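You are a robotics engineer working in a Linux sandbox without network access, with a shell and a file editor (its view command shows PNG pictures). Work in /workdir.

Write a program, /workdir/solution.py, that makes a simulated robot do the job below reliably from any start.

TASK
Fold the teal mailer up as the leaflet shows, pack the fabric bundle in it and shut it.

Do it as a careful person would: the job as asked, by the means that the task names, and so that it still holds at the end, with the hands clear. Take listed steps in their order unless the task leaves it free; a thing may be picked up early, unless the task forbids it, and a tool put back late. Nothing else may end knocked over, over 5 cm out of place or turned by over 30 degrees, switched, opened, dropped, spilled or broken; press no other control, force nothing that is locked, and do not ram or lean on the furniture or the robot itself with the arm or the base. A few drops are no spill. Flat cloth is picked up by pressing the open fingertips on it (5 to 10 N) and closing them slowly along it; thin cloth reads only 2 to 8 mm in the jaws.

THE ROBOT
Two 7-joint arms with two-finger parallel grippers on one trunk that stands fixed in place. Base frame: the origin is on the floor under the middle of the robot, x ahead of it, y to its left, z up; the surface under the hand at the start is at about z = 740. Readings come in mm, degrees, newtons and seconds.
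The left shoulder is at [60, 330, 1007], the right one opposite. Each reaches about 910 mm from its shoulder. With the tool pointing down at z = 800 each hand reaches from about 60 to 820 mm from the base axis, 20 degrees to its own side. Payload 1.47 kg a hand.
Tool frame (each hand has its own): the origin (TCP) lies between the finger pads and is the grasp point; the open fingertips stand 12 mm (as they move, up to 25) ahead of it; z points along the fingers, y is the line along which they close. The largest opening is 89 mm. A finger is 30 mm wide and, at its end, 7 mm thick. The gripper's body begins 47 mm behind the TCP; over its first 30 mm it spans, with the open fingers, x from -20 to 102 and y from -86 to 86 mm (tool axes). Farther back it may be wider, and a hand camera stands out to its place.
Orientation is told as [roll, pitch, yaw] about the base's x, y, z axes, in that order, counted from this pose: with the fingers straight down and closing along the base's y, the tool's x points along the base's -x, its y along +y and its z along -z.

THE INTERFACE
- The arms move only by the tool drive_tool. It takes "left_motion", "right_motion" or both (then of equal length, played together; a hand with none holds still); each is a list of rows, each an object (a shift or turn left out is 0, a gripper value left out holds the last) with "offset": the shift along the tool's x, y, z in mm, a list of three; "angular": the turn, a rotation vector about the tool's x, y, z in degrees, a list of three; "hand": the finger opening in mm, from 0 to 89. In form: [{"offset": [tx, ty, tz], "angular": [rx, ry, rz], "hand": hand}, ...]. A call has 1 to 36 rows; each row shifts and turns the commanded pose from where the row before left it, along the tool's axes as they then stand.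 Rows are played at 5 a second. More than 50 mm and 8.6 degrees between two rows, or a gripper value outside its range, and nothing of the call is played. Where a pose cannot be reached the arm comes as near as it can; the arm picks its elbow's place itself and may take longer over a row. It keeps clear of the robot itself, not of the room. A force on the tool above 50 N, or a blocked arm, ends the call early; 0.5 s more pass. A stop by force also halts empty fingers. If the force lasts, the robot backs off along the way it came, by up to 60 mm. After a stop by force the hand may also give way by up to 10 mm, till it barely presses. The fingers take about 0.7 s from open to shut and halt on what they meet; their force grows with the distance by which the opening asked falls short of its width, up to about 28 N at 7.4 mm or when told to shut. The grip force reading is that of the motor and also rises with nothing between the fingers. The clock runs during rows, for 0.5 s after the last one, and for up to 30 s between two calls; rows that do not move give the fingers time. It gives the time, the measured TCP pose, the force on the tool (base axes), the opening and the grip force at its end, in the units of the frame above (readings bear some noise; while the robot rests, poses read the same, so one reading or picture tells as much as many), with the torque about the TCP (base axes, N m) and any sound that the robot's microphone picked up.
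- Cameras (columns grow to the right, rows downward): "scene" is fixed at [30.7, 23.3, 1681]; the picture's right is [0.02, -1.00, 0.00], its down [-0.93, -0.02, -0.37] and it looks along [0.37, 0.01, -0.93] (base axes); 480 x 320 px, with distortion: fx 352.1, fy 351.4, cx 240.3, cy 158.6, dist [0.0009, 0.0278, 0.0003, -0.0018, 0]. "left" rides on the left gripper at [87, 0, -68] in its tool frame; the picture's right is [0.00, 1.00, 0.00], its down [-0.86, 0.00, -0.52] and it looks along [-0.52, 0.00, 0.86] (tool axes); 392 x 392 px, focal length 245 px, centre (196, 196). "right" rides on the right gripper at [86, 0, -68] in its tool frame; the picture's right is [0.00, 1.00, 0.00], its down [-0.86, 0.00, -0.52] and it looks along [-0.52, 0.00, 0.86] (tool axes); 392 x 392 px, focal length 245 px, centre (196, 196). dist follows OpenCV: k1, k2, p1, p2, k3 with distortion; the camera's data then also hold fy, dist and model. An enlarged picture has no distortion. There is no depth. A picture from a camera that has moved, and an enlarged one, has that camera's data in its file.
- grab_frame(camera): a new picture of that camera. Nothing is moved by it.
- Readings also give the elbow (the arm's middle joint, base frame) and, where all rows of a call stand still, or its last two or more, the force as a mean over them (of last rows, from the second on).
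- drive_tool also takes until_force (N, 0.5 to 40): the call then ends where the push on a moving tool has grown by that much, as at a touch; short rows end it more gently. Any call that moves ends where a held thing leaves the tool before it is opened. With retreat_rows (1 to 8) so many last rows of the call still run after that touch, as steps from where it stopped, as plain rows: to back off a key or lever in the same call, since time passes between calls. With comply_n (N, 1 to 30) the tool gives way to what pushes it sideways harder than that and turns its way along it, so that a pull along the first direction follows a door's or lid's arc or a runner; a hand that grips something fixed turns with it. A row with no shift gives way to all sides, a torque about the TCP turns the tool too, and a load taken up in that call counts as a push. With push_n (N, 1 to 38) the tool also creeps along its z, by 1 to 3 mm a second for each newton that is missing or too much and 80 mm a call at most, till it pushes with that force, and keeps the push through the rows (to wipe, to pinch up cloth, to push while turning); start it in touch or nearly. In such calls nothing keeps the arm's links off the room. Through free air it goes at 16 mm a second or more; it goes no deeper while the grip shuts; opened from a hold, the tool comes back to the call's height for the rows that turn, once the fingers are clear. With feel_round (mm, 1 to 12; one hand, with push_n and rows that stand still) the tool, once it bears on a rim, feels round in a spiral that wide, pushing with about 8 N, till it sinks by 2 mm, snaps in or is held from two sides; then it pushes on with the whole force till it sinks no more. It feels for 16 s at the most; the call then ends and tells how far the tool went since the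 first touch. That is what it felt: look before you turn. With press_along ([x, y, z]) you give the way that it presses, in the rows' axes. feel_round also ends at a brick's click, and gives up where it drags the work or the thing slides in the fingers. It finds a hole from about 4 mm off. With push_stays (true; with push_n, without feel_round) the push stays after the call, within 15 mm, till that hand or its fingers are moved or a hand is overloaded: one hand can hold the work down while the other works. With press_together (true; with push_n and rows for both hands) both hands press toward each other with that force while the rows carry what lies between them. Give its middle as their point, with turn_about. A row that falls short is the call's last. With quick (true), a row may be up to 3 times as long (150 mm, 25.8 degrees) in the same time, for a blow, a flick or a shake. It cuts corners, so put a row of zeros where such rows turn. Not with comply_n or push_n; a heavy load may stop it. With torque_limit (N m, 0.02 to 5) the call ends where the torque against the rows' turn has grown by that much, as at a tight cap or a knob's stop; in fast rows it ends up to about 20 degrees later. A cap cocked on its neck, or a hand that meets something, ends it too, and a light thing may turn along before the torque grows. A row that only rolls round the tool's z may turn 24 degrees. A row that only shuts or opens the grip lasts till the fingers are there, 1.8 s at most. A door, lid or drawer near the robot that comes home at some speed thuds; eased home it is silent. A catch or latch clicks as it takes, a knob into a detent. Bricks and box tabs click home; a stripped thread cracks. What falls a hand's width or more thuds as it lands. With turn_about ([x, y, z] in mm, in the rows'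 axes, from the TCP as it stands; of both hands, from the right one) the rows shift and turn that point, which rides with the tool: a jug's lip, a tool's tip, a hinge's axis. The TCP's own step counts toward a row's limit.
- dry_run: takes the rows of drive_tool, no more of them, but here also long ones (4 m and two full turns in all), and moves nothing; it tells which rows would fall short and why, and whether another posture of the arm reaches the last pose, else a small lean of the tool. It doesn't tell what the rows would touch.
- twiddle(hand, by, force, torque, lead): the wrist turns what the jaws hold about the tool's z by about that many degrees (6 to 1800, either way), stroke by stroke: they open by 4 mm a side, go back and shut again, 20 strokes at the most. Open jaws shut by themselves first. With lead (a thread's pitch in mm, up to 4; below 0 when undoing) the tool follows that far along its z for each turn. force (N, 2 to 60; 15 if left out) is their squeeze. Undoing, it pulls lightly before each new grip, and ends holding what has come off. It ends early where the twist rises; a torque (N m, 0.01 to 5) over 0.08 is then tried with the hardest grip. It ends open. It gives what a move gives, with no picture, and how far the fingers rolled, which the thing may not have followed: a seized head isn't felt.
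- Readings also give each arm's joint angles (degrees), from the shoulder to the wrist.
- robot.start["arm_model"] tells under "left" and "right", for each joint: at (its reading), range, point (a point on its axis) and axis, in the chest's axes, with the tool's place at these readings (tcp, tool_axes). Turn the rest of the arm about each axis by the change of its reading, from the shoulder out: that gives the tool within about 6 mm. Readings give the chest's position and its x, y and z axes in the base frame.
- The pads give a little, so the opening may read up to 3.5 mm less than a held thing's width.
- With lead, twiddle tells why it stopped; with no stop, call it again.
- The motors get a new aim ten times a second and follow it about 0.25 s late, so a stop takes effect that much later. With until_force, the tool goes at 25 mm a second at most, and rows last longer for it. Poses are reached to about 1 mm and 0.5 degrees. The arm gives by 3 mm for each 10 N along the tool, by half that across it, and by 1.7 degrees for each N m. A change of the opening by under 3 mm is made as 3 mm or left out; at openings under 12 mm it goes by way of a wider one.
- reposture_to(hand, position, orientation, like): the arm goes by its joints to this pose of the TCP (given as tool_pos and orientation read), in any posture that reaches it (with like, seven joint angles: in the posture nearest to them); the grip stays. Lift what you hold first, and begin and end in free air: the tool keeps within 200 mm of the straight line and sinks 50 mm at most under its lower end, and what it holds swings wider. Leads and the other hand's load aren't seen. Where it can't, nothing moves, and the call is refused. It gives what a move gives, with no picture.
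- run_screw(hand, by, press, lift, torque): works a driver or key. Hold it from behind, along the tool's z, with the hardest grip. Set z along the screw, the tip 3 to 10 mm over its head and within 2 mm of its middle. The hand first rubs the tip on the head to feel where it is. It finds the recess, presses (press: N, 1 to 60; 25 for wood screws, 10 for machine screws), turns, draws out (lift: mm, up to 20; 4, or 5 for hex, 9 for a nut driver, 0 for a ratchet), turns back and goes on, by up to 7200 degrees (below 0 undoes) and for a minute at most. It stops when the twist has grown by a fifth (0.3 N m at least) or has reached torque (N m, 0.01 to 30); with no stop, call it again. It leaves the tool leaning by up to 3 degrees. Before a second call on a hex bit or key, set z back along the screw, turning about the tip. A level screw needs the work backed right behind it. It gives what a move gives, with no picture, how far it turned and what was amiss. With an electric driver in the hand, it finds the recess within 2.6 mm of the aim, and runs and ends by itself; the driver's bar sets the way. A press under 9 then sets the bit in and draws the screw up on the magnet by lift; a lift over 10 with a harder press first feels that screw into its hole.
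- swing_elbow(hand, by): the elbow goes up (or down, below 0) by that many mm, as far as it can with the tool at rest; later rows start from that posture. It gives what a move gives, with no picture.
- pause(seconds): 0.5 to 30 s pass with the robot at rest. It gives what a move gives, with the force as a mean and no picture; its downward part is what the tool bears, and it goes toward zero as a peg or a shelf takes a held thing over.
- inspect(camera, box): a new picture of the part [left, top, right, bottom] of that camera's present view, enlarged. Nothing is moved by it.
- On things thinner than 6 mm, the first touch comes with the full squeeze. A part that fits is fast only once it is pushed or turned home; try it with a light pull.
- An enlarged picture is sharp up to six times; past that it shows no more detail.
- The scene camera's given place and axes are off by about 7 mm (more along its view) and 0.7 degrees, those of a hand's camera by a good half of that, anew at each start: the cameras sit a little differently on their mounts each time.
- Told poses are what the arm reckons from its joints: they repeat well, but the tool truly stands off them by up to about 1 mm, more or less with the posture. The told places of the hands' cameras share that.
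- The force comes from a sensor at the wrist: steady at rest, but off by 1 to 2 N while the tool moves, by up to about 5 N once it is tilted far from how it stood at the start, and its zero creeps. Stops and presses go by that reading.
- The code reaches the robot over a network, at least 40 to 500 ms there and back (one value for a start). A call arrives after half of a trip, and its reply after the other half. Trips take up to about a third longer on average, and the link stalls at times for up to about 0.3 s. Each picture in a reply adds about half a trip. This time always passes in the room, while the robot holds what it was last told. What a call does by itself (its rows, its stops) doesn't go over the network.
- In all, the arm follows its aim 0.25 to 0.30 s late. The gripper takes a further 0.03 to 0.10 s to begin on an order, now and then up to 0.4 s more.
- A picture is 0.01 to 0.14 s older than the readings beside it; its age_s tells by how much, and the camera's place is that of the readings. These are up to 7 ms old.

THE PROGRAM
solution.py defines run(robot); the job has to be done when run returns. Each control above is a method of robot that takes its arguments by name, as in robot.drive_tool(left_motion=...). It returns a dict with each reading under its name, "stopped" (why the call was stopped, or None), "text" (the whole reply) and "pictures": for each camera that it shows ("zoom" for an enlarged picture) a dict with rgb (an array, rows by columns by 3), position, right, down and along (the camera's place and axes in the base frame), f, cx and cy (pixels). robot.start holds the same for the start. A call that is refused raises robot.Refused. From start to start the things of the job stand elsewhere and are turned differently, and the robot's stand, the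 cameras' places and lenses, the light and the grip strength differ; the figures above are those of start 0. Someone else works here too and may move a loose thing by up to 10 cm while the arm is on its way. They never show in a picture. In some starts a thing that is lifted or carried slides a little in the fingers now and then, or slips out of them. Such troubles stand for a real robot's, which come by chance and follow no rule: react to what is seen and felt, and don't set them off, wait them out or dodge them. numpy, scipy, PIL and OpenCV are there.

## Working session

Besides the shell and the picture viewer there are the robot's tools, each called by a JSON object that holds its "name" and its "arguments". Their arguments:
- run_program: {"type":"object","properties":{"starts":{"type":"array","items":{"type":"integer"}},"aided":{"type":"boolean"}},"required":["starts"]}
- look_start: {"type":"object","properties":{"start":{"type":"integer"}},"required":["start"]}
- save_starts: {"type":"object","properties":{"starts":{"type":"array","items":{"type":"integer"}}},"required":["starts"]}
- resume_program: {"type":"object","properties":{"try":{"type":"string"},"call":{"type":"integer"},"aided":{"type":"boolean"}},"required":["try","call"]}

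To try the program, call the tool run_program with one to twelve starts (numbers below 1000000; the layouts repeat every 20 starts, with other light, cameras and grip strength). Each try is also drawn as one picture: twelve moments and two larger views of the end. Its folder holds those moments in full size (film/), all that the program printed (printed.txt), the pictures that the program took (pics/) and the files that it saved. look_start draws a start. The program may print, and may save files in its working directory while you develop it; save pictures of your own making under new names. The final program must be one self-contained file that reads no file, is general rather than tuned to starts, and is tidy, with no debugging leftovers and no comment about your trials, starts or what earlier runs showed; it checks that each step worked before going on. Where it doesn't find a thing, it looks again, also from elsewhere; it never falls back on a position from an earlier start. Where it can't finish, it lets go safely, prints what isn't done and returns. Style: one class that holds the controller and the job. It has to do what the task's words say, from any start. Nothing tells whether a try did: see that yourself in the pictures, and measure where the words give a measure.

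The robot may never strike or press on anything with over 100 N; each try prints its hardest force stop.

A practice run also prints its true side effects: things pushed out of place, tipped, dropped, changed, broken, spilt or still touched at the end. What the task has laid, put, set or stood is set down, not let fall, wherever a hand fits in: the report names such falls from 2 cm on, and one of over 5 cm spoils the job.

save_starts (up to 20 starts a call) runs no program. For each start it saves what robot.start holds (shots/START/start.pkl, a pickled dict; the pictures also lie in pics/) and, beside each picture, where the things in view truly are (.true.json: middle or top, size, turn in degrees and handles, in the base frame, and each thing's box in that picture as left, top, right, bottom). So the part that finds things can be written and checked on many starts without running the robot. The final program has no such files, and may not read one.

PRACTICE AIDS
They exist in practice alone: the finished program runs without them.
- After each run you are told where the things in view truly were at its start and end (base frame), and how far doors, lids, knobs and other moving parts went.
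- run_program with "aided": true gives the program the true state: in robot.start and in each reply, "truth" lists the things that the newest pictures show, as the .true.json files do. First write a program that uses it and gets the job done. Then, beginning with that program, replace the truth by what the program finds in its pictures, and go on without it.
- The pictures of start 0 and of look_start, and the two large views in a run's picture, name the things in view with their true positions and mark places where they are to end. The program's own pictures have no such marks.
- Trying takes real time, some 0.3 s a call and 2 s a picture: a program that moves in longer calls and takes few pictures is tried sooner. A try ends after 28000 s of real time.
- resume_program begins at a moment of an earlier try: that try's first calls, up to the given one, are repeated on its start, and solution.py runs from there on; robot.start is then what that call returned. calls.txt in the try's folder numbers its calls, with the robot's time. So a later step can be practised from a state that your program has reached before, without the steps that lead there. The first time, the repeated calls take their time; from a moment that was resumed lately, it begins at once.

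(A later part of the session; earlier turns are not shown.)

```bash
cd /workdir; cat dev/lib.py; echo ------; cat dev/s1.py; echo ------; cat dev/m.py; cat mk.sh show.sh
```

```text
import numpy as np, cv2, pickle
from scipy.spatial.transform import Rotation as Rot, Slerp
np.set_printoptions(precision=1,suppress=True,linewidth=200)
R0=np.diag([-1.,1.,-1.])
A=lambda *a: np.array(a,float)
def rpy(r,p,y): return Rot.from_euler('xyz',[r,p,y],degrees=True).as_matrix()@R0
def to_rpy(R): return Rot.from_matrix(R@R0).as_euler('xyz',degrees=True)
def rot(ax,deg): 
    ax=np.asarray(ax,float); return Rot.from_rotvec(ax/np.linalg.norm(ax)*np.radians(deg)).as_matrix()
class Dev:
    def __init__(s,robot):
        s.r=robot; s.last=dict(robot.start); s.n=0
        s.cmd={}; s.log=[]
        for h in ('left','right'): s.sync(h)
        s.T={}
        s.note(robot.start)
    def note(s,r):
        if r.get('pictures') and r.get('truth'): s.T={t['name'].replace('teal mailer ',''):t for t in r['truth']}
        for k,v in r.items(): s.last[k]=v
    def pose(s,h): return np.array(s.last[h+'_tool_pos'],float), rpy(*s.last[h+'_orientation'])
    def sync(s,h): s.cmd[h]=s.pose(h)
    def force(s,h): return np.array(s.last[h+'_force'])
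    def plan(s,h,way,step=40,ang=8):
        p,R=s.cmd[h]; out=[]
        for w in way:
            q,Q=w[0],w[1]; g=w[2] if len(w)>2 else None
            n=w[3] if len(w)>3 else None
            q=p if q is None else np.array(q,float); Q=R if Q is None else Q
            rv=Rot.from_matrix(R.T@Q).as_rotvec()
            k=max(1,int(np.ceil(max(np.linalg.norm(q-p)/step,np.degrees(np.linalg.norm(rv))/ang))),n or 1)
            for i in range(1,k+1):
                out.append((p+(q-p)*i/k,R@Rot.from_rotvec(rv*i/k).as_matrix(),g))
            p,R=q,Q
        return out
    def rows(s,h,pl):
        p,R=s.cmd[h]; out=[]
        for q,Q,g in pl:
            d={'offset':(R.T@(q-p)).tolist(),'angular':np.degrees(Rot.from_matrix(R.T@Q).as_rotvec()).tolist()}
            if g is not None: d['hand']=float(g)
            out.append(d); p,R=q,Q
        return out
    def go(s,left=None,right=None,step=40,ang=8,show=False,**kw):
        pl={h:s.plan(h,w,step,ang) for h,w in (('left',left),('right',right)) if w}
        n=max(len(v) for v in pl.values())
        for h in pl: pl[h]+= [pl[h][-1]]*(n-len(pl[h]))
        for i in range(0,n,36):
            a={h+'_motion':s.rows(h,pl[h][i:i+36]) for h in pl}
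            r=s.r.drive_tool(**a,**kw); s.note(r); s.n+=1
            if show: print(r['text'])
            for l in r['text'].split('\n'):
                if ('reach' in l or 'sound' in l or 'click' in l or 'short' in l) : print('!!',l[:170])
            for h in pl: s.cmd[h]=pl[h][i:i+36][-1][:2]
            s.log.append(f"{s.n} t{r['t']} "+' '.join(f"{h[0]}{'*' if h in pl else ' '} {A(*r[h+'_tool_pos'])-s.cmd[h][0]} F{s.force(h)} g{r[h+'_opening']}" for h in s.cmd)+' '+r['text'].replace('\n',' | ')[:0]); open('log.txt','w').write('\n'.join(s.log))
            if r['stopped'] or kw.get('push_n') or kw.get('comply_n'):
                if r['stopped']: print('STOP',r['stopped'])
                for h in pl: s.sync(h)
                if r['stopped']: break
        return r
    def look(s,cam='scene'):
        r=s.r.grab_frame(camera=cam); s.note(r); return r['pictures'][cam]
    def zoom(s,cam,box):
        r=s.r.inspect(camera=cam,box=[int(b) for b in box]); s.note(r); return r['pictures']['zoom']
    def zoom_at(s,P,half,cam='scene'):
        c=s.r.start['pictures'][cam] if 'pictures' in s.r.start and cam in s.r.start['pictures'] else s.cam0
        d=np.array(P,float)-c['position']; z=d@c['along']
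        u=c['cx']+c['f']*(d@c['right'])/z; v=c['cy']+c['f']*(d@c['down'])/z
        w=half*c['f']/z
        return s.zoom(cam,[max(0,u-1.5*w),max(0,v-w),min(480,u+1.5*w),min(320,v+w)])
    def angles(s):
        ab=lambda n:''.join(w[0] for w in n.split()).upper()
        return ' '.join(f"{ab(n)}={t['now']:.0f}" for n,t in sorted(s.T.items()) if 'now' in t and abs(t['now'])>0.4)
    def st(s,tag=''):
        m=s.T.get('teal mailer',{})
        print(tag,'t',s.last['t'],*[f"{h[0].upper()} {A(*s.last[h+'_tool_pos'])} F{s.force(h)} g{s.last[h+'_opening']}" for h in ('left','right')],'|',m.get('centre'),m.get('yaw'),m.get('tilt'),s.angles())
def tipz(g):
    c=(g/2-9)/55.0
    return 55*np.sqrt(1-c*c)-29.9
def at(P,R,g,y=0.0,x=0.0,back=0.0):
    "TCP such that the tool point (x, y, tip-back) is at P"
    return np.array(P,float)-R@A(x,y,tipz(g)-back)
class Frame:
    def __init__(s,x,y,yaw,z=740.):
        s.o=A(x,y,z); s.yaw=yaw; s.M=rot([0,0,1],yaw)
    def p(s,u,v,z): return s.o+s.M@A(u,v,z)
    def R(s,r,p,y): return s.M@rpy(r,p,y)
    def inv(s,P): return s.M.T@(np.array(P,float)-s.o)
PIV={'back wall':(54,0),'front wall':(-54,0),'left back ear':(78.2,99.8),'right back ear':(78.2,-99.8),'left front ear':(-78.2,99.8),'right front ear':(-78.2,-99.8),
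 'left inner wall':(0,157),'right inner wall':(0,-157),'left lid wing':(151.7,92),'right lid wing':(151.7,-92),'left outer wall':(0,103.2),'right outer wall':(0,-103.2),
 'left wall top':(0,150.2),'right wall top':(0,-150.2),'lid':(101,0),'tuck flap':(205.7,0)}
def true_frame(T):
    a=np.array([PIV[n] for n in T if n in PIV]+[(0,0)]);b=np.array([T[n]['pivot'][:2] for n in T if n in PIV]+[T['teal mailer']['centre'][:2]])
    a0,b0=a-a.mean(0),b-b.mean(0)
    y=np.arctan2((a0[:,0]*b0[:,1]-a0[:,1]*b0[:,0]).sum(),(a0*b0).sum())
    c=b.mean(0)-np.array([[np.cos(y),-np.sin(y)],[np.sin(y),np.cos(y)]])@a.mean(0)
    return Frame(c[0],c[1],np.degrees(y))
def hand(F,yaw,lean=0,az=0):
    "tool down, turned by yaw, its top leaning by lean toward azimuth az (mailer frame)"
    return F.M@rot([-np.sin(np.radians(az)),np.cos(np.radians(az)),0],lean)@rpy(0,0,yaw)
SG={'left':1,'right':-1}
def turn_way(d,h,P,yaw0,yaw1,g=None):
    n=max(1,int(abs(yaw1-yaw0)//80)+1); p0=d.cmd[h][0]
    return [(p0+(np.array(P)-p0)*i/n,rpy(0,0,yaw0+(yaw1-yaw0)*i/n),g) for i in range(1,n+1)]
def cur_yaw(d,h):
    y=to_rpy(d.cmd[h][1])[2]
    return (y+35)%360-35 if h=='left' else -((-y+35)%360-35)
def push(d,h,n,along=(0,0,-1),rows=6,**kw):
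    R=d.cmd[h][1]
    return d.go(**{h:[(None,None,None,rows)]},push_n=n,press_along=(R.T@A(*along)).tolist(),**kw)
def home(d):
    for h in SG:
        r=d.r.reposture_to(hand=h,position=[400,SG[h]*230,980],orientation=[0,0,0],like=[18,-10,0,130,0,60,-162]); d.note(r); d.sync(h)
def wait(n=2): return (None,None,None,n)
def hold(d,h,P,R,g,force=18,x=0):
    "press the fingertips on P till the force is there"
    d.go(**{h:[(at(P+[0,0,30],R,g,x=x),R,g),(at(P+[0,0,3],R,g,x=x),None,None,3),(at(P-[0,0,3],R,g,x=x),None,None,3),wait()]})
    for i in range(4):
        f=d.force(h)
        if f[2]>force-2.5: break
        d.go(**{h:[(d.cmd[h][0]+A(0,0,-min(4,(force-f[2])/3.)),None,None,2),wait()]})
def cage(d,F,G):
    k=1 if F.yaw>G.yaw else -1; g=60; Z=-1.2
    def pose(F,h,out,z):
        s=SG[h]; R=hand(F,180,5.5,90*s); return at(F.p(s*k*(70+out),s*(153+out),z),R,g,y=-s*g/2),R
    d.go(**{h:turn_way(d,h,pose(F,h,12,100)[0],cur_yaw(d,h),F.yaw+180*SG[h],g)+[pose(F,h,12,12)] for h in SG})
    d.go(**{h:[pose(F,h,12,Z)+(None,3),pose(F,h,0,Z)+(None,4)] for h in SG}); print('in',*[(A(*d.last[h+'_tool_pos'])-d.cmd[h][0],d.force(h)) for h in SG])
    n=int(max(np.linalg.norm(F.o-G.o)/10,abs(F.yaw-G.yaw)/3))+2
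    Fs=[Frame(*(F.o+(G.o-F.o)*i/n)[:2],F.yaw+(G.yaw-F.yaw)*i/n) for i in range(1,n+1)]
    d.go(**{h:[pose(f,h,0,Z) for f in Fs]+[wait()] for h in SG}); print('cage',*[(A(*d.last[h+'_tool_pos'])-d.cmd[h][0],d.force(h)) for h in SG])
    d.go(**{h:[pose(G,h,8,1)+(None,2),pose(G,h,8,150)] for h in SG})
    d.look(); T=true_frame(d.T); print('caged',T.o-G.o,round(T.yaw-G.yaw,2)); return T
def bear(d,**want):
    "lower the hands till each presses with its force"
    for i in range(6):
        w={h:[(d.cmd[h][0]-A(0,0,np.clip((n-d.force(h)[2])/3.5,1,4)),None,None,1),wait(2)] for h,n in want.items() if d.force(h)[2]<n*.85}
        if not w: break
        d.go(**w)
def cage(d,F,G):
    k=1 if F.yaw>G.yaw else -1; g=60; Z={h:-1. for h in SG}
    def pose(F,h,out,z):
        s=SG[h]; R=hand(F,180,5.5,90*s); return at(F.p(s*k*(70+out),s*(153+out),z),R,g,y=-s*g/2),R
    d.go(**{h:turn_way(d,h,pose(F,h,12,100)[0],cur_yaw(d,h),F.yaw+180*SG[h],g)+[pose(F,h,12,12),pose(F,h,12,-1)+(None,3),wait()] for h in SG})
    bear(d,left=5,right=5)
    for h in SG: Z[h]=d.cmd[h][0][2]-pose(F,h,12,0)[0][2]
    n=int(max(np.linalg.norm(F.o-G.o)/10,abs(F.yaw-G.yaw)/3))+2
    Fs=[Frame(*(F.o+(G.o-F.o)*i/n)[:2],F.yaw+(G.yaw-F.yaw)*i/n) for i in range(1,n+1)]
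    d.go(**{h:[pose(F,h,0,Z[h])+(None,4)]+[pose(f,h,0,Z[h]) for f in Fs]+[wait()] for h in SG}); print('cage',Z,*[(A(*d.last[h+'_tool_pos'])-d.cmd[h][0],d.force(h)) for h in SG])
    d.go(**{h:[pose(G,h,8,1)+(None,2),pose(G,h,8,150)] for h in SG})
    d.look(); T=true_frame(d.T); print('caged',T.o-G.o,round(T.yaw-G.yaw,2)); return T
def rep(d,F,tag,pic=None,half=170):
    if pic is not None: d.zoom_at(F.p(*pic),half)
    m=d.T.get('teal mailer')
    print(tag,*[f"{h[0]}{F.inv(d.last[h+'_tool_pos'])}F{d.force(h)}" for h in SG],*((F.inv(m['centre'])[:2] if m else '',m and m['yaw'],d.angles()) if pic is not None else ()))
class Flap:
    "finger side against a flap: hinge point (u,v), outward azimuth az, length L"
    def __init__(s,d,F,h,H,az,L,yaw,g):
        s.__dict__.update(locals()); s.n=A(np.cos(np.radians(az)),np.sin(np.radians(az)),0)
        s.x=15 if abs((yaw-az+180)%360-180)<90 else -15
    def pose(s,r,z,lean=0):
        R=hand(s.F,s.yaw,lean,s.az); return at(s.F.p(*(A(*s.H,0)+s.n*r)[:2],z),R,s.g,x=s.x),R,s.g
    def arc(s,a,r,drop=0,lean=0):
        c,n=np.cos(np.radians(a)),np.sin(np.radians(a))
        return s.pose(r*c+1.5*n,1.5+r*n-1.5*c-drop,lean)
    def go(s,way,**kw): return s.d.go(**{s.h:way},**kw)
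    def seat(s):
        s.go([s.pose(s.L+8,20),s.pose(s.L+8,5)+(3,),s.pose(s.L+8,-.5)+(3,),wait()]); bear(s.d,**{s.h:3})
        s.z0=s.d.cmd[s.h][0][2]-s.pose(0,0)[0][2]

def base(d,F=None):
    d.look(); T=d.T
    a,b=A(*T['left outer wall']['pivot']),A(*T['right outer wall']['pivot']); e=a-b
    c=A(*T['teal mailer']['centre']); y=np.degrees(np.arctan2(-e[0],e[1]))
    return Frame(*((a+b)/2+c)[:2]/2,y)
class Flap:
    "finger side against a flap: hinge point (u,v), outward azimuth az, length L"
    def __init__(s,d,F,h,H,az,L,yaw,g):
        s.__dict__.update(locals()); s.n=A(np.cos(np.radians(az)),np.sin(np.radians(az)),0); s.e=np.cross([0,0,1],s.n)
        s.k=1 if abs((yaw-az+180)%360-180)<90 else -1
    def pose(s,r,z,lean=0,roll=0,skew=0):
        R=s.F.M@rot([0,0,1],skew)@rot(s.e,lean)@rot(s.n,roll)@rpy(0,0,s.yaw)
        return at(s.F.p(*(A(*s.H,0)+s.n*r-s.e*(s.g/2+5))[:2],z),R,s.g,x=15*s.k,y=-s.k*(s.g/2+5)),R,s.g
    def arc(s,a,r,drop=0,lean=0,roll=0,skew=0):
        c,n=np.cos(np.radians(a)),np.sin(np.radians(a))
        return s.pose(r*c+1.5*n+drop*np.tan(np.radians(-lean)),1.5+r*n-1.5*c-drop,lean,roll,skew)
    def go(s,way,**kw): return s.d.go(**{s.h:way},**kw)
    def seat(s,skew=0):
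        r=s.L+7+s.g*np.radians(skew)
        s.go([s.pose(r,20,skew=skew),wait()]); s.d.sync(s.h)
        s.go([s.pose(r,5,skew=skew)+(3,),s.pose(r,-1,skew=skew)+(3,),wait()]); bear(s.d,**{s.h:3})
        s.z0=s.d.cmd[s.h][0][2]-s.pose(0,0)[0][2]
class Holder:
    def __init__(s,d,F,h,u,v,yaw,lean,az,g,force):
        s.__dict__.update(locals()); s.R=hand(F,yaw,lean,az); s.x=(15 if abs((yaw-az)%360-180)<90 else -15) if lean else 0
        d.go(**{h:[s.pose(25)+(4,),s.pose(3)+(3,),s.pose(-3)+(3,),wait()]}); bear(d,**{h:force})
    def pose(s,z): return at(s.F.p(s.u,s.v,z),s.R,s.g,x=s.x),s.R,s.g
    def free(s,z=25):
        s.d.go(**{s.h:[(s.pose(3)[0],None,min(89,s.g+8),3),(s.pose(z)[0],None)]})
import os
def variant(): return int(os.getcwd().split('start')[-1])//20
def unit(az,el=0):
    a,e=np.radians(az),np.radians(el); return A(np.cos(a)*np.cos(e),np.sin(a)*np.cos(e),np.sin(e))
def fingers(g,which=(-1,1),top=45):
    "points on the fingers, tool frame"
    return np.array([(x,k*(g/2+t*(6+.42*s)),tipz(g)-s) for k in which for x in np.linspace(-15,15,16) for t in (0,1) for s in np.arange(0,top,1.5)])
class Hinge:
    "flap of length L on a hinge through P (box frame): out = its way when flat, inn = the way it folds"
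    def __init__(s,F,P,out,inn,L): s.F=F; s.P=F.p(*P); s.out=F.M@A(*out); s.inn=F.M@A(*inn); s.L=L
    def axes(s,a):
        c,n=np.cos(np.radians(a)),np.sin(np.radians(a)); return c*s.out+n*s.inn, n*s.out-c*s.inn
    def lay(s,a,r,R,g,ref=(0,0),gap=0,which=(-1,1)):
        "pose with the fingers against the outer face, tip point ref at radius r"
        e,n=s.axes(a); q=(fingers(g,which)-A(*ref,tipz(g)))@R.T
        m=q@e+r<=s.L
        return at(s.P+e*r+n*(1.5+gap-(q[m]@n).min()),R,g,x=ref[0],y=ref[1]),R,g
    def pt(s,a,r,off=1.5):
        e,n=s.axes(a); return s.P+e*r+n*off
def push_to(d,h,way,n,k,tol=.15,tries=5):
    "step along way till the hand pushes with n"
    way=np.array(way,float)
    for i in range(tries):
        f=-d.force(h)@way
        if abs(f-n)<max(1,tol*n): break
        d.go(**{h:[(d.cmd[h][0]+way*np.clip((n-f)/k,-4,4),None,None,2),wait(1)]})
class Hold:
    def __init__(s,d,F,h,u,v,yaw,lean,az,g):
        s.__dict__.update(locals()); s.R=hand(F,yaw,lean,az); s.x=(15 if abs((yaw-az)%360-180)<90 else -15) if lean else 0; s.z=s.R[:,2]
    def pose(s,z,deep=0): return at(s.F.p(s.u,s.v,z),s.R,s.g,x=s.x)+s.z*deep,s.R,s.g
    def way(s,n,z0=25): return [s.pose(z0),s.pose(4)+(4,),s.pose(3,n/2.6)+(3,)]
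    def firm(s,n):
        for i in range(4):
            f=s.d.force(s.h)[2]
            if f>.87*n: break
            s.d.go(**{s.h:[(s.d.cmd[s.h][0]+s.z*min(4,(n-f)/2.4),None,None,2),wait(1)]})
    def down(s,n,z0=25): s.d.go(**{s.h:s.way(n,z0)+[wait(1)]}); s.firm(n); return s
    def off(s,z=25): return [(s.pose(3)[0],None,min(89,s.g+8),3),(s.pose(z)[0],None,None,2)]
    def free(s,z=25): s.d.go(**{s.h:s.off(z)})
------
def front(d,F,ph='left',hh='right'):
    g=89; U=F.M[:,0]; see=(0,0,30); k=SG[ph]; go=lambda p=None,h=None: d.go(**{ph:p,hh:h})
    H=Hold(d,F,hh,78,0,180,25,0,89); R=hand(F,0,2,0); P=lambda u,z,R=R: (at(F.p(u,0,z),R,g,x=-15),R,g)
    go(turn_way(d,ph,F.p(-130,100*k,130),cur_yaw(d,ph),F.yaw,g)+[P(-108,25)],turn_way(d,hh,F.p(110,-80*k,130),cur_yaw(d,hh),F.yaw-180*k,89)+[H.pose(40)])
    d.sync('left'); d.sync('right'); H.down(20)
    go([P(-108,4)+(3,),P(-108,0)+(2,),wait(1)]); push_to(d,ph,(0,0,-1),2.5,3)
    z=d.cmd[ph][0][2]-P(0,0)[0][2]; n=9
    go([P(-101,z+.5)+(2,),P(-101+n/1.5,z+1.5)+(3,),wait(1)]); push_to(d,ph,U,n,1.4); rep(d,F,'edge')
    r=54-F.inv(d.cmd[ph][0]+R@A(-15,0,tipz(g)))[0]; print('r',r,'z',z)
    B=Hinge(F,(54,0,1.5),(-1,0,0),(0,0,1),155); arc=lambda a,r: (at(B.pt(a,r,1.5-z),R,g,x=-15),R,g)
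    go([arc(a,r) for a in list(np.arange(1.5,16,1.5))+list(np.arange(17,36,2))]+[wait(1)]); rep(d,F,'35')
    go([arc(a,r) for a in np.arange(32,19,-3)]+[arc(17,r+3),arc(14,r+6),arc(13,r+9),arc(13,162),wait(1)])
    R=hand(F,0,26,180); W=Hinge(F,(-54,0,1.5),(-1,0,0),(0,0,1),47)
    go([P(-112,25,R),P(-104,15.5,R),P(-90,15.5,R)+(3,),wait(1)]); rep(d,F,'prop',see)
    H2=Hold(d,F,hh,0,0,180,25,0,89)
    go(None,H.off(25)+[H2.pose(25)])
    go([wait(3),P(-84,18,R)+(3,),P(-80,21,R)+(3,),wait(1)],[H2.pose(15),H2.pose(3)+(4,),H2.pose(3,7)+(3,),wait(1)]); rep(d,F,'down',see); H2.firm(18)
    L=lambda a: W.lay(a,34,hand(F,0,np.interp(a,(90,150),(26,5)),180),g,ref=(-15,0))
    go([L(a) for a in list(range(54,97,6))+list(range(85,34,-10))])
    go(None,H2.off(10)); F=base(d); W=Hinge(F,(-54,0,1.5),(-1,0,0),(0,0,1),47)
    H3=Hold(d,F,hh,35,0,180,25,0,89);  H3.down(18,10); rep(d,F,'hop',see)
    go([L(a) for a in range(42,151,6)]+[wait(1)]); rep(d,F,'150',see)
    go([L(a) for a in range(155,166,5)]+[wait(1)]); rep(d,F,'165',see)
    go([L(a) for a in range(170,181,5)]+[wait(1)]); rep(d,F,'180',see)
    go([L(a) for a in range(165,74,-10)]+[P(-80,70,R)]); rep(d,F,'free',see)
    H3.free(90)
def back(d,F,ph='left',hh='right'):
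    g=89; see=(60,0,70); k=SG[ph]; v=-10*k; C=Hinge(F,(54,v,1.5),(1,0,0),(0,0,1),194); go=lambda p=None,h=None: d.go(**{ph:p,hh:h})
    H=Hold(d,F,hh,0,-182*k,180-90*k,25,-90*k,89); R=hand(F,0,8,0); P=lambda u,z: (at(F.p(u,v,z),R,g,x=15),R,g)
    go([(F.p(-90,60*k,130),hand(F,0)),(F.p(100,100*k,130),None)],turn_way(d,hh,F.p(0,-200*k,130),F.yaw-180*k,F.yaw-270*k,89)+[H.pose(40)]); d.sync(hh); H.down(18)
    L=lambda a,r,lean: C.lay(a,r,hand(F,0,lean,0),g,ref=(15,0))
    go([P(256,90),P(254,8)+(4,),P(241,8)+(3,),wait(1)]); rep(d,F,'seat',see,230)
    go([(at(C.pt(a,190)+R[:,2]*24,R,g,x=15),R,g) for a in range(12,73,4)]+[wait(1)]); rep(d,F,'70',see,230)
    go([L(a,np.interp(a,(90,150),(165,100)),np.interp(a,(75,120),(8,0))) for a in range(80,151,5)]+[wait(1)]); rep(d,F,'150',see,230)
    go([L(a,np.interp(a,(150,158),(100,75)),0) for a in range(152,165,3)]+[wait(1)]); rep(d,F,'164',see,230)
    go([L(a,np.interp(a,(90,150,158),(165,100,75)),np.interp(a,(75,120),(8,0))) for a in range(158,69,-8)]+[P(130,230)]); rep(d,F,'free',see,230)
    H.free(100); d.look(); print(d.angles())
------
def run(robot):
    d=Dev(robot); F=true_frame(d.T); home(d)
    F=cage(d,F,Frame(320,20,0))
    front(d,F); F=base(d,F); back(d,F)
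#!/bin/bash
cd /workdir; cat dev/lib.py "$@" > solution.py; python3 -m py_compile solution.py
#!/bin/bash
# montage of the zoom / other pictures of the last run: show.sh cols [pattern] [from] [to]
cd /workdir; d=${RUN:-$(ls -d runs/* | tail -1)}
python3 - "$d" "$@" <<'P'
import sys,glob,cv2,numpy as np,os
d=sys.argv[1];cols=int(sys.argv[2]);pat=sys.argv[3] if len(sys.argv)>3 else '*'
fs=[f for f in sorted(glob.glob(f'{d}/pics/{pat}.png')) if not os.path.basename(f).startswith('000')]
a=int(sys.argv[4]) if len(sys.argv)>4 else 0;b=int(sys.argv[5]) if len(sys.argv)>5 else None
fs=fs[a:b];ims=[]
for f in fs:
    im=cv2.imread(f);im=(255*(im/255.)**.75).astype(np.uint8);cv2.putText(im,os.path.basename(f)[:-4],(4,14),0,.5,(0,255,255),1);ims.append(im)
H=max(i.shape[0] for i in ims);W=max(i.shape[1] for i in ims)
ims=[cv2.copyMakeBorder(i,0,H-i.shape[0],0,W-i.shape[1],0) for i in ims]
while len(ims)%cols: ims.append(ims[0]*0)
cv2.imwrite('a.png',np.vstack([np.hstack(ims[i:i+cols]) for i in range(0,len(ims),cols)]))
print(d,len(fs))
P
```

```bash
cd /workdir; cat dev/geo.py; echo -----; cat dev/kin.py; echo ----; cat dev/c1.py
```

```text
"offline clearance / reach checker"
import sys; sys.path.insert(0,'/workdir/dev')
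from lib import *
import kin
from scipy.spatial import cKDTree as KD
from functools import lru_cache
def shell(x,y,z,st=4):
    G=np.stack(np.meshgrid(*[np.linspace(a,b,max(2,int(abs(b-a)/st)+2)) for a,b in (x,y,z)],indexing='ij'),-1)
    m=np.ones(G.shape[:3],bool); m[1:-1,1:-1,1:-1]=False; return G[m]
@lru_cache(None)
def parts(g):
    t=tipz(g); f=[];k=[]
    for s in np.arange(0,92,3):
        w=15 if s<37 else 20
        for sg in (-1,1): (f if s<37 else k).append(shell((-w,w),(sg*(g/2 if s<60 else 10),sg*(g/2+min(41.5,6+.5*s))),(t-s,t-s),3))
    b=[shell((-20,20),(-40,40),(-47,-65))]
    for z in np.arange(65,172,5):
        w=np.interp(z,(65,130),(24,37.5)); q=shell((-w,w),(-55,55),(-z,-z),5); b.append(q[(abs(q[:,0])>w-1)|(abs(q[:,1])>54)|(z==65)])
    b.append(shell((-48,-20),(-17,17),(-75,-120)))
    b.append(np.array([(44*np.cos(a),44*np.sin(a),-z) for z in range(172,290,6) for a in np.linspace(0,6.28,40)]))
    c=[shell((72,102),(-15,15),(-53,-85))]+[shell((x-4,x+4),(-5,5),(z,z)) for x,z in zip(np.linspace(80,37,14),np.linspace(-80,-140,14))]
    return dict(finger=np.vstack(f),knuckle=np.vstack(k),body=np.vstack(b),camera=np.vstack(c))
def cloud(p,R,g): return {n:p+q@R.T for n,q in parts(int(round(g))).items()}
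def poly(P,st=2.5):
    P=np.array(P,np.float32); lo,hi=P.min(0),P.max(0)
    G=np.stack(np.meshgrid(np.linspace(lo[0],hi[0],int((hi[0]-lo[0])/st)+2),np.linspace(lo[1],hi[1],int((hi[1]-lo[1])/st)+2)),-1).reshape(-1,2)
    G=np.array([q for q in G if cv2.pointPolygonTest(P,(float(q[0]),float(q[1])),True)>-.1]); return np.c_[G,np.full(len(G),1.5)]
rect=lambda a,b,c,d:[(a,c),(b,c),(b,d),(a,d)]
PAN={'base':(None,None,None,rect(-54,54,-103,103)),'FW':('base',(-54,0),(0,1,0),rect(-101,-54,-101,101)),'BW':('base',(54,0),(0,-1,0),rect(54,101,-101,101)),
 'L':('BW',(101,0),(0,-1,0),rect(101,205.7,-93.5,93.5)),'TF':('L',(205.7,0),(0,-1,0),[(205.7,-88),(230,-88),(243,-82),(248,-70),(248,70),(243,82),(230,88),(205.7,88)])}
for n,s in (('L',1),('R',-1)):
    ear=lambda k:[(k*58,s*100),(k*100,s*100),(k*98,s*126),(k*83,s*152),(k*61,s*152)]
    PAN.update({n+'FE':('FW',(0,s*99.8),(s,0,0),ear(-1)),n+'BE':('BW',(0,s*99.8),(s,0,0),ear(1)),
     n+'LW':('L',(0,s*92),(s,0,0),[(106,s*92),(110,s*100),(116,s*110),(126,s*120),(150,s*132),(188,s*132),(201,s*118),(201,s*92)]),
     n+'OW':('base',(0,s*103.2),(s,0,0),rect(-56,56,s*103.2,s*150.2)),n+'WT':(n+'OW',(0,s*150.2),(s,0,0),rect(-54,54,s*150.2,s*157)),
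     n+'IW':(n+'WT',(0,s*157),(s,0,0),[(-53,s*157),(53,s*157),(49,s*204),(38,s*207),(-38,s*207),(-49,s*204)])})
PTS={n:poly(v[3]) for n,v in PAN.items()}
def panels(ang,F):
    T={}; out={}
    for n,(par,P,ax,_) in PAN.items():
        if par is None: T[n]=(F.M,F.o)
        else:
            Q=rot(ax,ang.get(n,0)); P=A(*P,1.5); R,t=T[par]; T[n]=(R@Q,R@(P-Q@P)+t)
        out[n]=PTS[n]@T[n][0].T+T[n][1]
    return out
def gap(a,b): return KD(b).query(a)[0].min()
def box_gap(C,ang,F,skip=()):
    P=panels(ang,F); t={n:KD(c) for n,c in C.items()}
    return min((t[n].query(q)[0].min()-1.5,n,m) for n in C for m,q in P.items() if (n,m) not in skip and m not in skip)
class Fake:
    fake=True
    def __init__(s):
        s.q={h:kin.ik(h,A(400,SG[h]*230,980),R0,[18,-10,0,130,0,60,-162])[0] for h in SG}; s.P={h:(A(400,SG[h]*230,980),R0) for h in SG}; s.g={h:89 for h in SG}
        s.t=0; s.reset(); s.start=s.read()
    def reset(s): s.w={}
    def worst(s,k,v):
        if k not in s.w or v<s.w[k]: s.w[k]=v
    def read(s):
        r=dict(t=s.t,stopped=None,text='',pictures={})
        for h in SG: r.update({h+'_tool_pos':s.P[h][0],h+'_orientation':to_rpy(s.P[h][1]),h+'_force':A(0,0,0),h+'_opening':s.g[h],h+'_finger_force':0})
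        return r
    def drive_tool(s,left_motion=None,right_motion=None,**kw):
        M={h:m for h,m in (('left',left_motion),('right',right_motion)) if m}
        for i in range(len(next(iter(M.values())))):
            for h,m in M.items():
                p,R=s.P[h]; s.P[h]=(p+R@A(*m[i]['offset']),R@Rot.from_rotvec(m[i]['angular'],degrees=True).as_matrix()); s.g[h]=m[i].get('hand',s.g[h])
                s.q[h],ep,er=kin.ik(h,*s.P[h],s.q[h],45); lo,hi=np.array(kin.S['arm_model'][h]['range']).T; mg=np.minimum(s.q[h]-lo,hi-s.q[h])
                s.worst('ik '+h[0],(-round(ep+er,1),)); s.worst('joint '+h[0],(round(mg.min()),int(mg.argmin())+1))
            C={h:cloud(*s.P[h],s.g[h]) for h in SG}; s.t+=.2
            if np.linalg.norm(s.P['left'][0]-s.P['right'][0])<330:
                t={n:KD(c) for n,c in C['left'].items()}
                s.worst('hands',min((round(t[n].query(c[::2])[0].min()),n,m) for n in t for m,c in C['right'].items()))
            for h in SG: s.worst('table',min((round(c[:,2].min()-740),h[0],n) for n,c in C[h].items() if n!='finger'))
        s.t+=1; return s.read()
    def report(s,tag): print(tag,f't{s.t:.0f}',*[f'{k}:{",".join(map(str,v))}' for k,v in sorted(s.w.items()) if not(k[:2]=='ik' and v[0]>-1) and not(k[0]=='j' and v[0]>15) and not(k=='hands' and v[0]>40) and not(k=='table' and v[0]>30)]); s.reset()
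def offline(*files):
    G=dict(globals())
    for f in files: exec(open('/workdir/dev/'+f).read(),G)
    import lib
    nop=lambda *a,**k: None
    G.update(push_to=nop,bear=nop,rep=lambda d,F,tag,*a:d.r.report(tag),base=lambda d,F=None:d.F,variant=lambda:0); lib.Hold.firm=nop; lib.Dev.look=nop
    d=Dev(Fake()); return G,d
-----
import pickle, numpy as np
from lib import *
S=pickle.load(open('/workdir/shots/1/start.pkl','rb'))
CH=A(0,0,1007)
def fk(h,q):
    m=S['arm_model'][h]; R=np.eye(3); t=np.zeros(3); P=[];W=[]
    for i in range(7):
        p=R@A(*m['point'][i])+t; w=R@A(*m['axis'][i]); P.append(p+CH); W.append(w)
        Q=rot(w,q[i]-m['at'][i]); R=Q@R; t=Q@(t-p)+p
    return R@A(*m['tcp'])+t+CH, R@np.array(m['tool_axes']).T, np.array(P), np.array(W)
NOM={'left':A(30,-5,0,112,0,72,-150),'right':A(30,-5,0,112,0,72,-150)}
def ik(h,p,R,q0,it=200):
    m=S['arm_model'][h]; lo,hi=np.array(m['range']).T; q=np.array(q0,float)
    for k in range(it):
        t,Q,P,W=fk(h,q)
        e=np.r_[(p-t)/300,Rot.from_matrix(R@Q.T).as_rotvec()]
        if np.abs(e).max()<2e-4 and k>5: break
        J=np.vstack([np.cross(W,t-P).T/300,W.T])
        Ji=J.T@np.linalg.inv(J@J.T+1e-3*np.eye(6))
        z=(q-(lo+hi)/2)/((hi-lo)/2); push=-0.02*z**7 if k<it-30 else 0*z
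        dq=Ji@e+(np.eye(7)-Ji@J)@push
        q=np.clip(q+np.degrees(dq)*min(1,.3/max(1e-9,np.abs(dq).max())),lo,hi)
    return q,np.linalg.norm(p-t),np.degrees(np.linalg.norm(e[3:]))
def track(h,poses,q0):
    q=np.array(q0,float); p,R=fk(h,q)[:2]; out=[]
    for p1,R1 in poses:
        rv=Rot.from_matrix(R.T@R1).as_rotvec(); n=max(1,int(max(np.linalg.norm(p1-p)/60,np.degrees(np.linalg.norm(rv))/15)))
        for i in range(1,n+1): q,ep,er=ik(h,p+(p1-p)*i/n,R@Rot.from_rotvec(rv*i/n).as_matrix(),q,60)
        out.append((q.copy(),ep,er)); p,R=p1,R1
    return out
----
from geo import *
for x,y,ph,hh in ((335,60,'left','right'),(310,60,'left','right'),(335,-40,'right','left')):
    G,d=offline('s1.py'); d.F=F=Frame(x,y,0); print(x,y,ph)
    G['front'](d,F,ph,hh); G['back'](d,F,ph,hh)
```

```bash
cd /workdir; sed -i 's/Frame(320,20,0)/Frame(325,60,0)/' dev/m.py; ./mk.sh dev/s1.py dev/m.py; ls runs/002_start1/pics; cat runs/026_start15/printed.txt
```

```text
000_left.json
000_left.png
000_right.json
000_right.png
000_scene.json
000_scene.png
001_zoom.json
001_zoom.png
002_zoom.json
002_zoom.png
003_zoom.json
003_zoom.png
004_zoom.json
004_zoom.png
005_zoom.json
005_zoom.png
006_zoom.json
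006_zoom.png
007_zoom.json
007_zoom.png
cage {'left': np.float64(-2.3999999999999773), 'right': np.float64(-3.2000000000000455)} (array([0.3, 2. , 2.4]), array([3.7, 3.3, 7.7])) (array([-0.4, -0.2,  1.8]), array([1.8, 0.2, 2.7]))
caged [8.8 3.  0. ] -2.0
edge l[70.5 -1.1 20. ]F[ 1.8  2.5 18.2] r[-114.9   -0.6    9.4]F[-9.8 -0.2  0. ]
r 149.0 z -4.2000000000000455
35 l[71.2 -1.1 20.1]F[ 3.1  2.3 17.8] r[-88.6  -0.4  95.4]F[-8.1 -2.6  2.8]
prop l[71.1 -1.1 19.9]F[ 2.8  2.3 17.8] r[-108.7    0.    21.4]F[-0.7  0.5 -0.5] [ 2.2 -0.9] -92.0 BW=11 FW=1 LOW=2 L=0 ROW=2
down l[-6.1 -1.4 20. ]F[ 3.3  1.1 13.9] r[-100.5   -0.7   23. ]F[-3.5 -1.7 -4.5] [ 5.3 -1.8] -92.0 BW=11 FW=38 LOW=1 L=0 ROW=1
hop l[26.8 -0.9 20.1]F[-0.3  2.4 15.7] r[-108.5    3.1   17.6]F[-0.1 -0.1 -0.6] [0. 0.] -92.0 BW=11 FW=37 LOW=1 ROW=1
STOP stopped in row 20 (left hand): the force on the tool passed its limit at 50 N (the readings are from after the stop); the commanded pose is now the measured one
150 l[27.6 -1.  20.7]F[0.7 0.6 1.3] r[-28.9   1.2  43.5]F[0.3 0.2 3.7] [8.  0.2] -92.0 BW=11 FW=132 LFE=-1 LOW=0 RFE=-1
175 l[30.4  0.3 20.6]F[ 6.7  0.4 -1.4] r[-18.4   2.7  33.6]F[-14.5  -4.4  24.3] [11.   0.3] -92.0 BW=10 FW=147 LFE=-28 LOW=1 RFE=-28
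free l[27.7 -1.1 20.6]F[ 0.  -0.4  1.1] r[-101.2   -0.6   71. ]F[-0.2 -0.1 -0.8] [11.   0.3] -92.0 BW=10 FW=82 LFE=-12 LOW=1 RFE=-12
!! right hand out of reach, approached as far as the arm can: row 7 (row 7: the arm is stretched; short by 20.0 mm and 2.0 degrees)
seat l[  2.2 172.2  19.6]F[-2.9  5.3 16.3] r[258.2   7.9  93.7]F[-0.6 -0.1  0.3] [0. 0.] -92.0 BW=10 FW=82 LFE=-12
70 l[  2.2 172.2  19.6]F[-2.8  4.8 16.3] r[138.7   7.6 235.2]F[-0.2  0.2  0.3] [0. 0.] -92.0 BW=10 FW=82 LFE=-12
150 l[  2.3 172.1  19.6]F[-2.5  4.3 16.1] r[-13.6   6.8 134.7]F[-0.2  0.1  0.1] [0. 0.] -92.0 BW=10 FW=82 LFE=-12 RFE=-12
164 l[  2.3 172.   19.6]F[-2.5  4.5 16. ] r[  0.6   7.  105.5]F[-0.2  0.2 -0.4] [0. 0.] -92.0 BW=10 FW=82 LFE=-12 RFE=-12
free l[  2.2 172.2  19.6]F[-2.9  4.5 16.8] r[148.4   7.8 308.8]F[-0.2  1.  -0.6] [0. 0.] -92.0 BW=10 FW=82 LFE=-12 RFE=-12
BW=10 FW=82 LFE=-12 RFE=-12
```

{"name": "run_program", "arguments": {"starts": [15], "aided": true}}

```text
start 15: the program ran to its end; ended at 127 s after 58 calls; force stops 0; side effects: none; picture: runs/027_start15/film.png
truly, at the start (base frame, mm): teal mailer middle [398.0, 80.0, 741.0], turned -92.0 degrees; fabric bundle middle [529.0, -235.0, 755.0], turned 160.0 degrees; teal mailer inside top [402.0, 80.0, 743.0], turned -92.0 degrees; teal mailer left outer wall middle [402.0, 207.0, 741.0], turned to 0.0 degrees (shut 90.0, open 0.0); teal mailer left back ear middle [478.0, 201.0, 741.0], turned to 0.0 degrees (shut 90.0, open 0.0); teal mailer left wall top middle [403.0, 234.0, 741.0], turned to 0.0 degrees (shut 90.0, open 0.0); teal mailer left inner wall middle [403.0, 260.0, 741.0], turned to 0.0 degrees (shut 90.0, open 0.0); teal mailer left front ear middle [325.0, 206.0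, 741.0], turned to -0.0 degrees (shut 90.0, open 0.0); teal mailer back wall middle [475.0, 78.0, 741.0], turned to -0.0 degrees (shut 90.0, open 0.0); teal mailer right inner wall middle [392.0, -100.0, 741.0], turned to 0.0 degrees (shut 90.0, open 0.0); teal mailer left lid wing middle [556.0, 184.0, 741.0], turned to 0.0 degrees (shut 90.0, open 0.0); teal mailer right wall top middle [393.0, -74.0, 741.0], turned to 0.0 degrees (shut 90.0, open 0.0); teal mailer front wall middle [320.0, 83.0, 741.0], turned to 0.0 degrees (shut 90.0, open 0.0); teal mailer right back ear middle [470.0, -45.0, 741.0], turned to 0.0 degrees (shut 90.0, open 0.0); teal mailer right outer wall middle [394.0, -47.0, 741.0], turned to 0.0 degrees (shut 90.0, open 0.0); teal mailer lid middle [551.0, 75.0, 741.0], turned to -0.0 degrees (shut 90.0, open 0.0)
truly, at the end (base frame, mm): teal mailer middle [336.0, 62.0, 742.0], turned -93.0 degrees; fabric bundle middle [529.0, -235.0, 755.0], turned 160.0 degrees; teal mailer inside top [340.0, 62.0, 743.0], turned -93.0 degrees; teal mailer right inner wall middle [328.0, -118.0, 742.0], turned to 0.2 degrees (shut 90.0, open 0.0); teal mailer right wall top middle [330.0, -92.0, 742.0], turned to -0.2 degrees (shut 90.0, open 0.0); teal mailer right outer wall middle [331.0, -65.0, 742.0], turned to 0.0 degrees (shut 90.0, open 0.0); teal mailer right back ear middle [407.0, -64.0, 742.0], turned to 0.2 degrees (shut 90.0, open 0.0); teal mailer right front ear middle [255.0, -58.0, 742.0], turned to 0.0 degrees (shut 90.0, open 0.0); teal mailer right lid wing middle [486.0, -53.0, 742.0], turned to 0.1 degrees (shut 90.0, open 0.0); teal mailer back wall middle [414.0, 59.0, 742.0], turned to -0.0 degrees (shut 90.0, open 0.0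); teal mailer front wall middle [259.0, 65.0, 742.0], turned to 0.0 degrees (shut 90.0, open 0.0); teal mailer lid middle [490.0, 55.0, 742.0], turned to 0.0 degrees (shut 90.0, open 0.0); teal mailer tuck flap middle [562.0, 52.0, 742.0], turned to -0.0 degrees (shut 90.0, open 0.0); teal mailer left lid wing middle [496.0, 164.0, 742.0], turned to 0.1 degrees (shut 90.0, open 0.0); teal mailer left back ear middle [418.0, 182.0, 742.0], turned to 0.1 degrees (shut 90.0, open 0.0); teal mailer left outer wall middle [342.0, 189.0, 742.0], turned to 0.0 degrees (shut 90.0, open 0.0)
truly, parts that move: teal mailer left outer wall turns from 90 (shut) to 0 (open) degrees: 0 at the start, 0 to 0 on the way, 0 at the end; teal mailer left back ear turns from 90 (shut) to 0 (open) degrees: 0 at the start, 0 to 0.1 on the way, 0.1 at the end; teal mailer left wall top turns from 90 (shut) to 0 (open) degrees: 0 at the start, 0 to 0 on the way, -0 at the end; teal mailer left inner wall turns from 90 (shut) to 0 (open) degrees: 0 at the start, 0 to 0 on the way, -0 at the end; teal mailer left front ear turns from 90 (shut) to 0 (open) degrees: -0 at the start, -0 to -0 on the way, 0 at the end; teal mailer back wall turns from 90 (shut) to 0 (open) degrees: -0 at the start, -0 to -0 on the way, -0 at the end; teal mailer right inner wall turns from 90 (shut) to 0 (open) degrees: 0 at the start, 0 to 0.4 on the way, 0.2 at the end; teal mailer left lid wing turns from 90 (shut) to 0 (open) degrees: 0 at the start, 0 to 0.1 on the way, 0.1 at the end
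cage {'left': np.float64(-1.0), 'right': np.float64(-3.2000000000000455)} (array([ 2.9, -0. ,  1.1]), array([3.9, 1.9, 8. ])) (array([ 1.2, -0.7,  2.3]), array([ 3.2, -0.9,  4.8]))
caged [11.7  0.7  0. ] -2.47
edge l[-117.9   -0.2    8.6]F[-10.3  -1.1  -0.3] r[68.6  0.9 19.3]F[-0.6 -4.1 17.3]
r 153.0 z -3.8999999999998636
35 l[-89.4  -0.1  97.7]F[-0.2  0.1 -0.3] r[68.3  0.8 19.3]F[-0.7 -4.  17.5]
prop l[-109.    -0.3   19. ]F[-0.1  0.2 -0.3] r[68.3  0.8 19.3]F[-0.4 -3.8 17.5] [0.3 0.4] -92.0 
down l[-99.4  -0.6  25.2]F[0.  0.2 0. ] r[-8.9  0.1 19.9]F[ 1.1 -2.1 11. ] [0.3 0.4] -92.0 
hop l[-106.    -1.2   18.7]F[ 0.   0.2 -0.4] r[25.5  0.  19.6]F[ 0.1 -4.5 16.7] [0.2 0. ] -92.0 
150 l[-42.   -0.3  30.1]F[ 0.1 -0.1  0.1] r[25.4  0.6 19.4]F[ 0.1 -4.1 16.6] [0.2 0. ] -92.0 
165 l[-38.4  -0.6  22.4]F[0.2 0.1 0. ] r[25.4  0.6 19.4]F[ 0.1 -3.9 16.4] [0.2 0. ] -92.0 
180 l[-36.8  -0.4  16.6]F[-0.2  0.1  0.7] r[25.4  0.7 19.4]F[ 0.2 -3.8 16.5] [0.2 0. ] -92.0 
free l[-99.9  -0.1  73.9]F[ 0.1  0.2 -0.3] r[25.4  0.8 19.4]F[ 0.4 -3.7 16.4] [0.2 0. ] -92.0 
seat l[257.1 -10.3  17.6]F[0.3 0.  0. ] r[   1.3 -171.3   19.3]F[-2.5 -6.4 19.3] [0.2 1. ] -92.0 
70 l[126.4 -10.2 167. ]F[ 0.1 -0.1 -0.2] r[   1.4 -171.2   19.3]F[-2.1 -6.2 18.9] [0.2 1. ] -92.0 
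150 l[-17.2 -10.1  64.2]F[0.2 0.  0. ] r[   1.5 -171.1   19.3]F[-2.  -5.9 18.9] [0.2 1. ] -92.0 
164 l[ -3.6 -10.1  35.8]F[0.5 0.1 0.1] r[   1.5 -171.1   19.3]F[-1.7 -5.8 18.7] [0.2 1. ] -92.0 
free l[145.1 -10.4 239.2]F[-0.3 -0.9 -0.4] r[   1.5 -171.    19.3]F[-2.  -5.4 18.9] [0.2 1. ] -92.0
```

```bash
cd /workdir; sed -n 5,24p runs/027_start15/log.txt; echo; sed -n 5,22p runs/026_start15/log.txt; head -30 runs/027_start15/calls.txt
```

```text
5 t20.4 l* [-0.4  0.7 -1.7] F[0.6 0.  0. ] g60.0 r* [0.  0.1 1.4] F[ 0.1  0.  -0.5] g60.0 
6 t27.7 l* [ 0.3  0.8 -1. ] F[0.1 0.1 0.3] g88.8 r* [ 0.4 -0.2  0.6] F[0.3 0.  0.3] g88.8 
7 t30.5 l  [-0.3 -0.1 -0.3] F[0.  0.1 0. ] g88.8 r* [2.4 0.3 6.2] F[-0.2 -2.8 11.7] g89.2 
8 t32.1 l  [-0.3 -0.2 -0.3] F[0.  0.2 0. ] g88.8 r* [3.8 0.3 9.2] F[-1.1 -4.8 17.9] g89.2 
9 t34.2 l* [-0.4 -0.9 -0.5] F[0.  0.1 0.2] g88.8 r  [3.8 0.5 9.1] F[-0.9 -4.7 17.9] g89.2 
10 t35.8 l* [-0.4 -0.8  0.3] F[0.1 0.2 0.2] g88.8 r  [3.8 0.5 9.1] F[-0.9 -4.6 17.6] g89.2 
11 t37.4 l* [-0.8 -0.8  0.2] F[0.  0.1 0.1] g88.8 r  [3.8 0.6 9.1] F[-1.  -4.5 17.8] g89.2 
12 t38.9 l* [-1.  -1.  -0.1] F[-0.2  0.1  0.1] g88.8 r  [3.8 0.6 9.1] F[-0.9 -4.4 17.7] g89.2 
13 t40.5 l* [-1.1 -1.1 -0.3] F[0.2 0.1 0.2] g88.8 r  [3.8 0.6 9.1] F[-0.8 -4.6 17.7] g89.2 
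14 t42.1 l* [-0.3 -0.9 -0.4] F[0.  0.1 0.1] g88.8 r  [3.8 0.6 9.1] F[-0.8 -4.4 17.7] g89.2 
15 t44.2 l* [-8.   0.3 -1.8] F[-18.6  -3.3   1.1] g88.4 r  [3.8 0.7 9.1] F[-0.2 -3.8 17.1] g89.2 
16 t45.8 l* [-4.3 -0.  -1.6] F[-10.3  -1.1  -0.3] g88.4 r  [3.8 0.7 9.1] F[-0.6 -4.1 17.3] g89.2 
17 t50.9 l* [-0.4 -0.1  0.2] F[-0.2  0.1 -0.3] g88.8 r  [3.5 0.6 9.1] F[-0.7 -4.  17.5] g89.2 
18 t53.9 l* [-0.7  0.  -0.4] F[-0.1  0.  -0.1] g88.8 r  [3.5 0.6 9.1] F[-0.5 -3.9 17.4] g89.2 
19 t56.6 l* [-0.2 -0.3 -0.8] F[-0.1  0.2 -0.3] g88.8 r  [3.5 0.6 9.1] F[-0.4 -3.8 17.5] g89.2 
20 t59.6 l  [-0.2 -0.3 -0.8] F[-0.1  0.1 -0.1] g88.8 r* [ 0.2 -0.7  0.4] F[ 0.3 -0.4  0.3] g88.8 
21 t62.5 l* [-0.6 -0.6 -0.1] F[0.  0.2 0. ] g88.8 r* [ 2.5 -0.   5.9] F[ 1.1 -2.1 11. ] g89.2 
22 t64.8 l  [-0.7 -0.6 -0.1] F[0.1 0.3 0. ] g88.8 r* [3.6 0.1 8.4] F[ 0.6 -4.1 17.7] g89.2 
23 t68.7 l* [-0.6 -0.8 -0. ] F[-0.3  0.2  0.2] g88.8 r  [3.5 0.3 8.3] F[ 0.4 -3.4 17.3] g89.2 
24 t70.7 l  [-0.6 -0.7 -0.1] F[-0.1  0.3 -0.2] g88.8 r* [-0.3 -0.1  0.6] F[ 0.1 -0.2  0.4] g88.8 

5 t20.9 l* [-0.4  1.   0.7] F[ 0.2  0.  -0.1] g60.0 r* [-0.7  0.3  2.1] F[-0.1  0.4 -0.5] g60.0 
6 t24.7 l* [-0.6  0.5  0.9] F[ 0.2 -0.2  0.1] g88.8 r* [-0.1  1.   1.3] F[ 0.2  0.2 -0.3] g88.8 
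7 t27.4 l* [ 3.6 -0.7  6.8] F[ 0.5  2.1 14.5] g89.2 r  [0.1 0.2 0.2] F[-0.2 -0.1 -0.1] g88.8 
8 t29.0 l* [ 4.4 -0.8  8.7] F[ 0.4  3.9 19.5] g89.2 r  [0.1 0.2 0.3] F[-0.2 -0.1 -0.2] g88.8 
9 t31.2 l  [ 4.4 -0.8  8.7] F[ 0.5  3.6 19.4] g89.2 r* [ 0.3  0.  -0. ] F[0.2 0.1 0.1] g88.8 
10 t32.8 l  [ 4.4 -0.8  8.7] F[ 0.7  3.7 19.2] g89.2 r* [0.4 0.  0.9] F[ 0.1  0.  -0.1] g88.8 
11 t34.3 l  [ 4.4 -0.8  8.6] F[ 0.5  3.7 19.4] g89.2 r* [0.4 0.1 0.8] F[ 0.  -0.1  0. ] g88.8 
12 t35.9 l  [ 4.4 -0.9  8.6] F[ 0.5  3.6 19.4] g89.2 r* [-0.   0.1  0.7] F[0.1 0.1 0. ] g88.8 
13 t37.5 l  [ 4.4 -0.9  8.6] F[ 0.5  3.6 19.3] g89.2 r* [-0.2  0.4  0.6] F[ 0.   0.  -0.1] g88.8 
14 t39.1 l  [ 4.4 -0.9  8.6] F[ 0.5  3.6 19.2] g89.2 r* [0.5 0.5 0.5] F[0.1 0.2 0. ] g88.8 
15 t41.3 l  [ 5.1 -1.3  8.7] F[ 1.8  2.5 18.2] g89.2 r* [-5.3 -0.4 -0.5] F[-9.8 -0.2  0. ] g88.8 
16 t46.5 l  [ 5.8 -1.3  8.8] F[ 3.1  2.3 17.8] g89.2 r* [-2.8 -0.3  0.5] F[-8.1 -2.6  2.8] g89.2 
17 t49.5 l  [ 5.7 -1.3  8.6] F[ 2.8  2.3 17.7] g89.2 r* [ 0.6 -0.1  1. ] F[ 0.2  0.  -0.1] g88.8 
18 t52.2 l  [ 5.7 -1.3  8.6] F[ 2.8  2.3 17.8] g89.2 r* [0.4 0.  0.9] F[-0.7  0.5 -0.5] g88.8 
19 t55.2 l* [-0.   0.1 -0.3] F[ 0.3 -0.1  0.2] g88.8 r  [ 0.9 -0.2  0.8] F[ 0.1  0.1 -0.5] g88.8 
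20 t58.2 l* [ 5.3 -1.6  6. ] F[ 3.3  1.1 13.9] g89.2 r* [-1.5 -0.6 -1. ] F[-3.5 -1.7 -4.5] g88.4 
21 t60.4 l* [ 5.9 -1.7  7.4] F[ 3.5  2.2 18. ] g89.2 r  [-1.4 -0.6 -0.8] F[-3.3 -1.8 -4.2] g88.4 
22 t64.3 l  [ 5.9 -1.7  7.4] F[ 3.1  2.1 18.3] g89.2 r* [0.5 0.8 0.6] F[ 0.2  0.  -0.6] g88.8 
1 1.3 s reposture_to
2 3.7 s reposture_to
3 11.1 s drive_tool
4 12.6 s drive_tool
5 14.2 s drive_tool
6 18.1 s drive_tool
7 20.4 s drive_tool
8 20.9 s grab_frame
9 27.7 s drive_tool
10 30.5 s drive_tool
11 32.1 s drive_tool
12 34.2 s drive_tool
13 35.8 s drive_tool
14 37.4 s drive_tool
15 38.9 s drive_tool
16 40.5 s drive_tool
17 42.1 s drive_tool
18 44.2 s drive_tool
19 45.8 s drive_tool
20 50.9 s drive_tool
21 53.9 s drive_tool
22 56.6 s drive_tool
23 57.0 s inspect
24 59.6 s drive_tool
25 62.5 s drive_tool
26 63.0 s inspect
27 64.8 s drive_tool
28 68.7 s drive_tool
29 70.7 s drive_tool
30 71.1 s grab_frame
```

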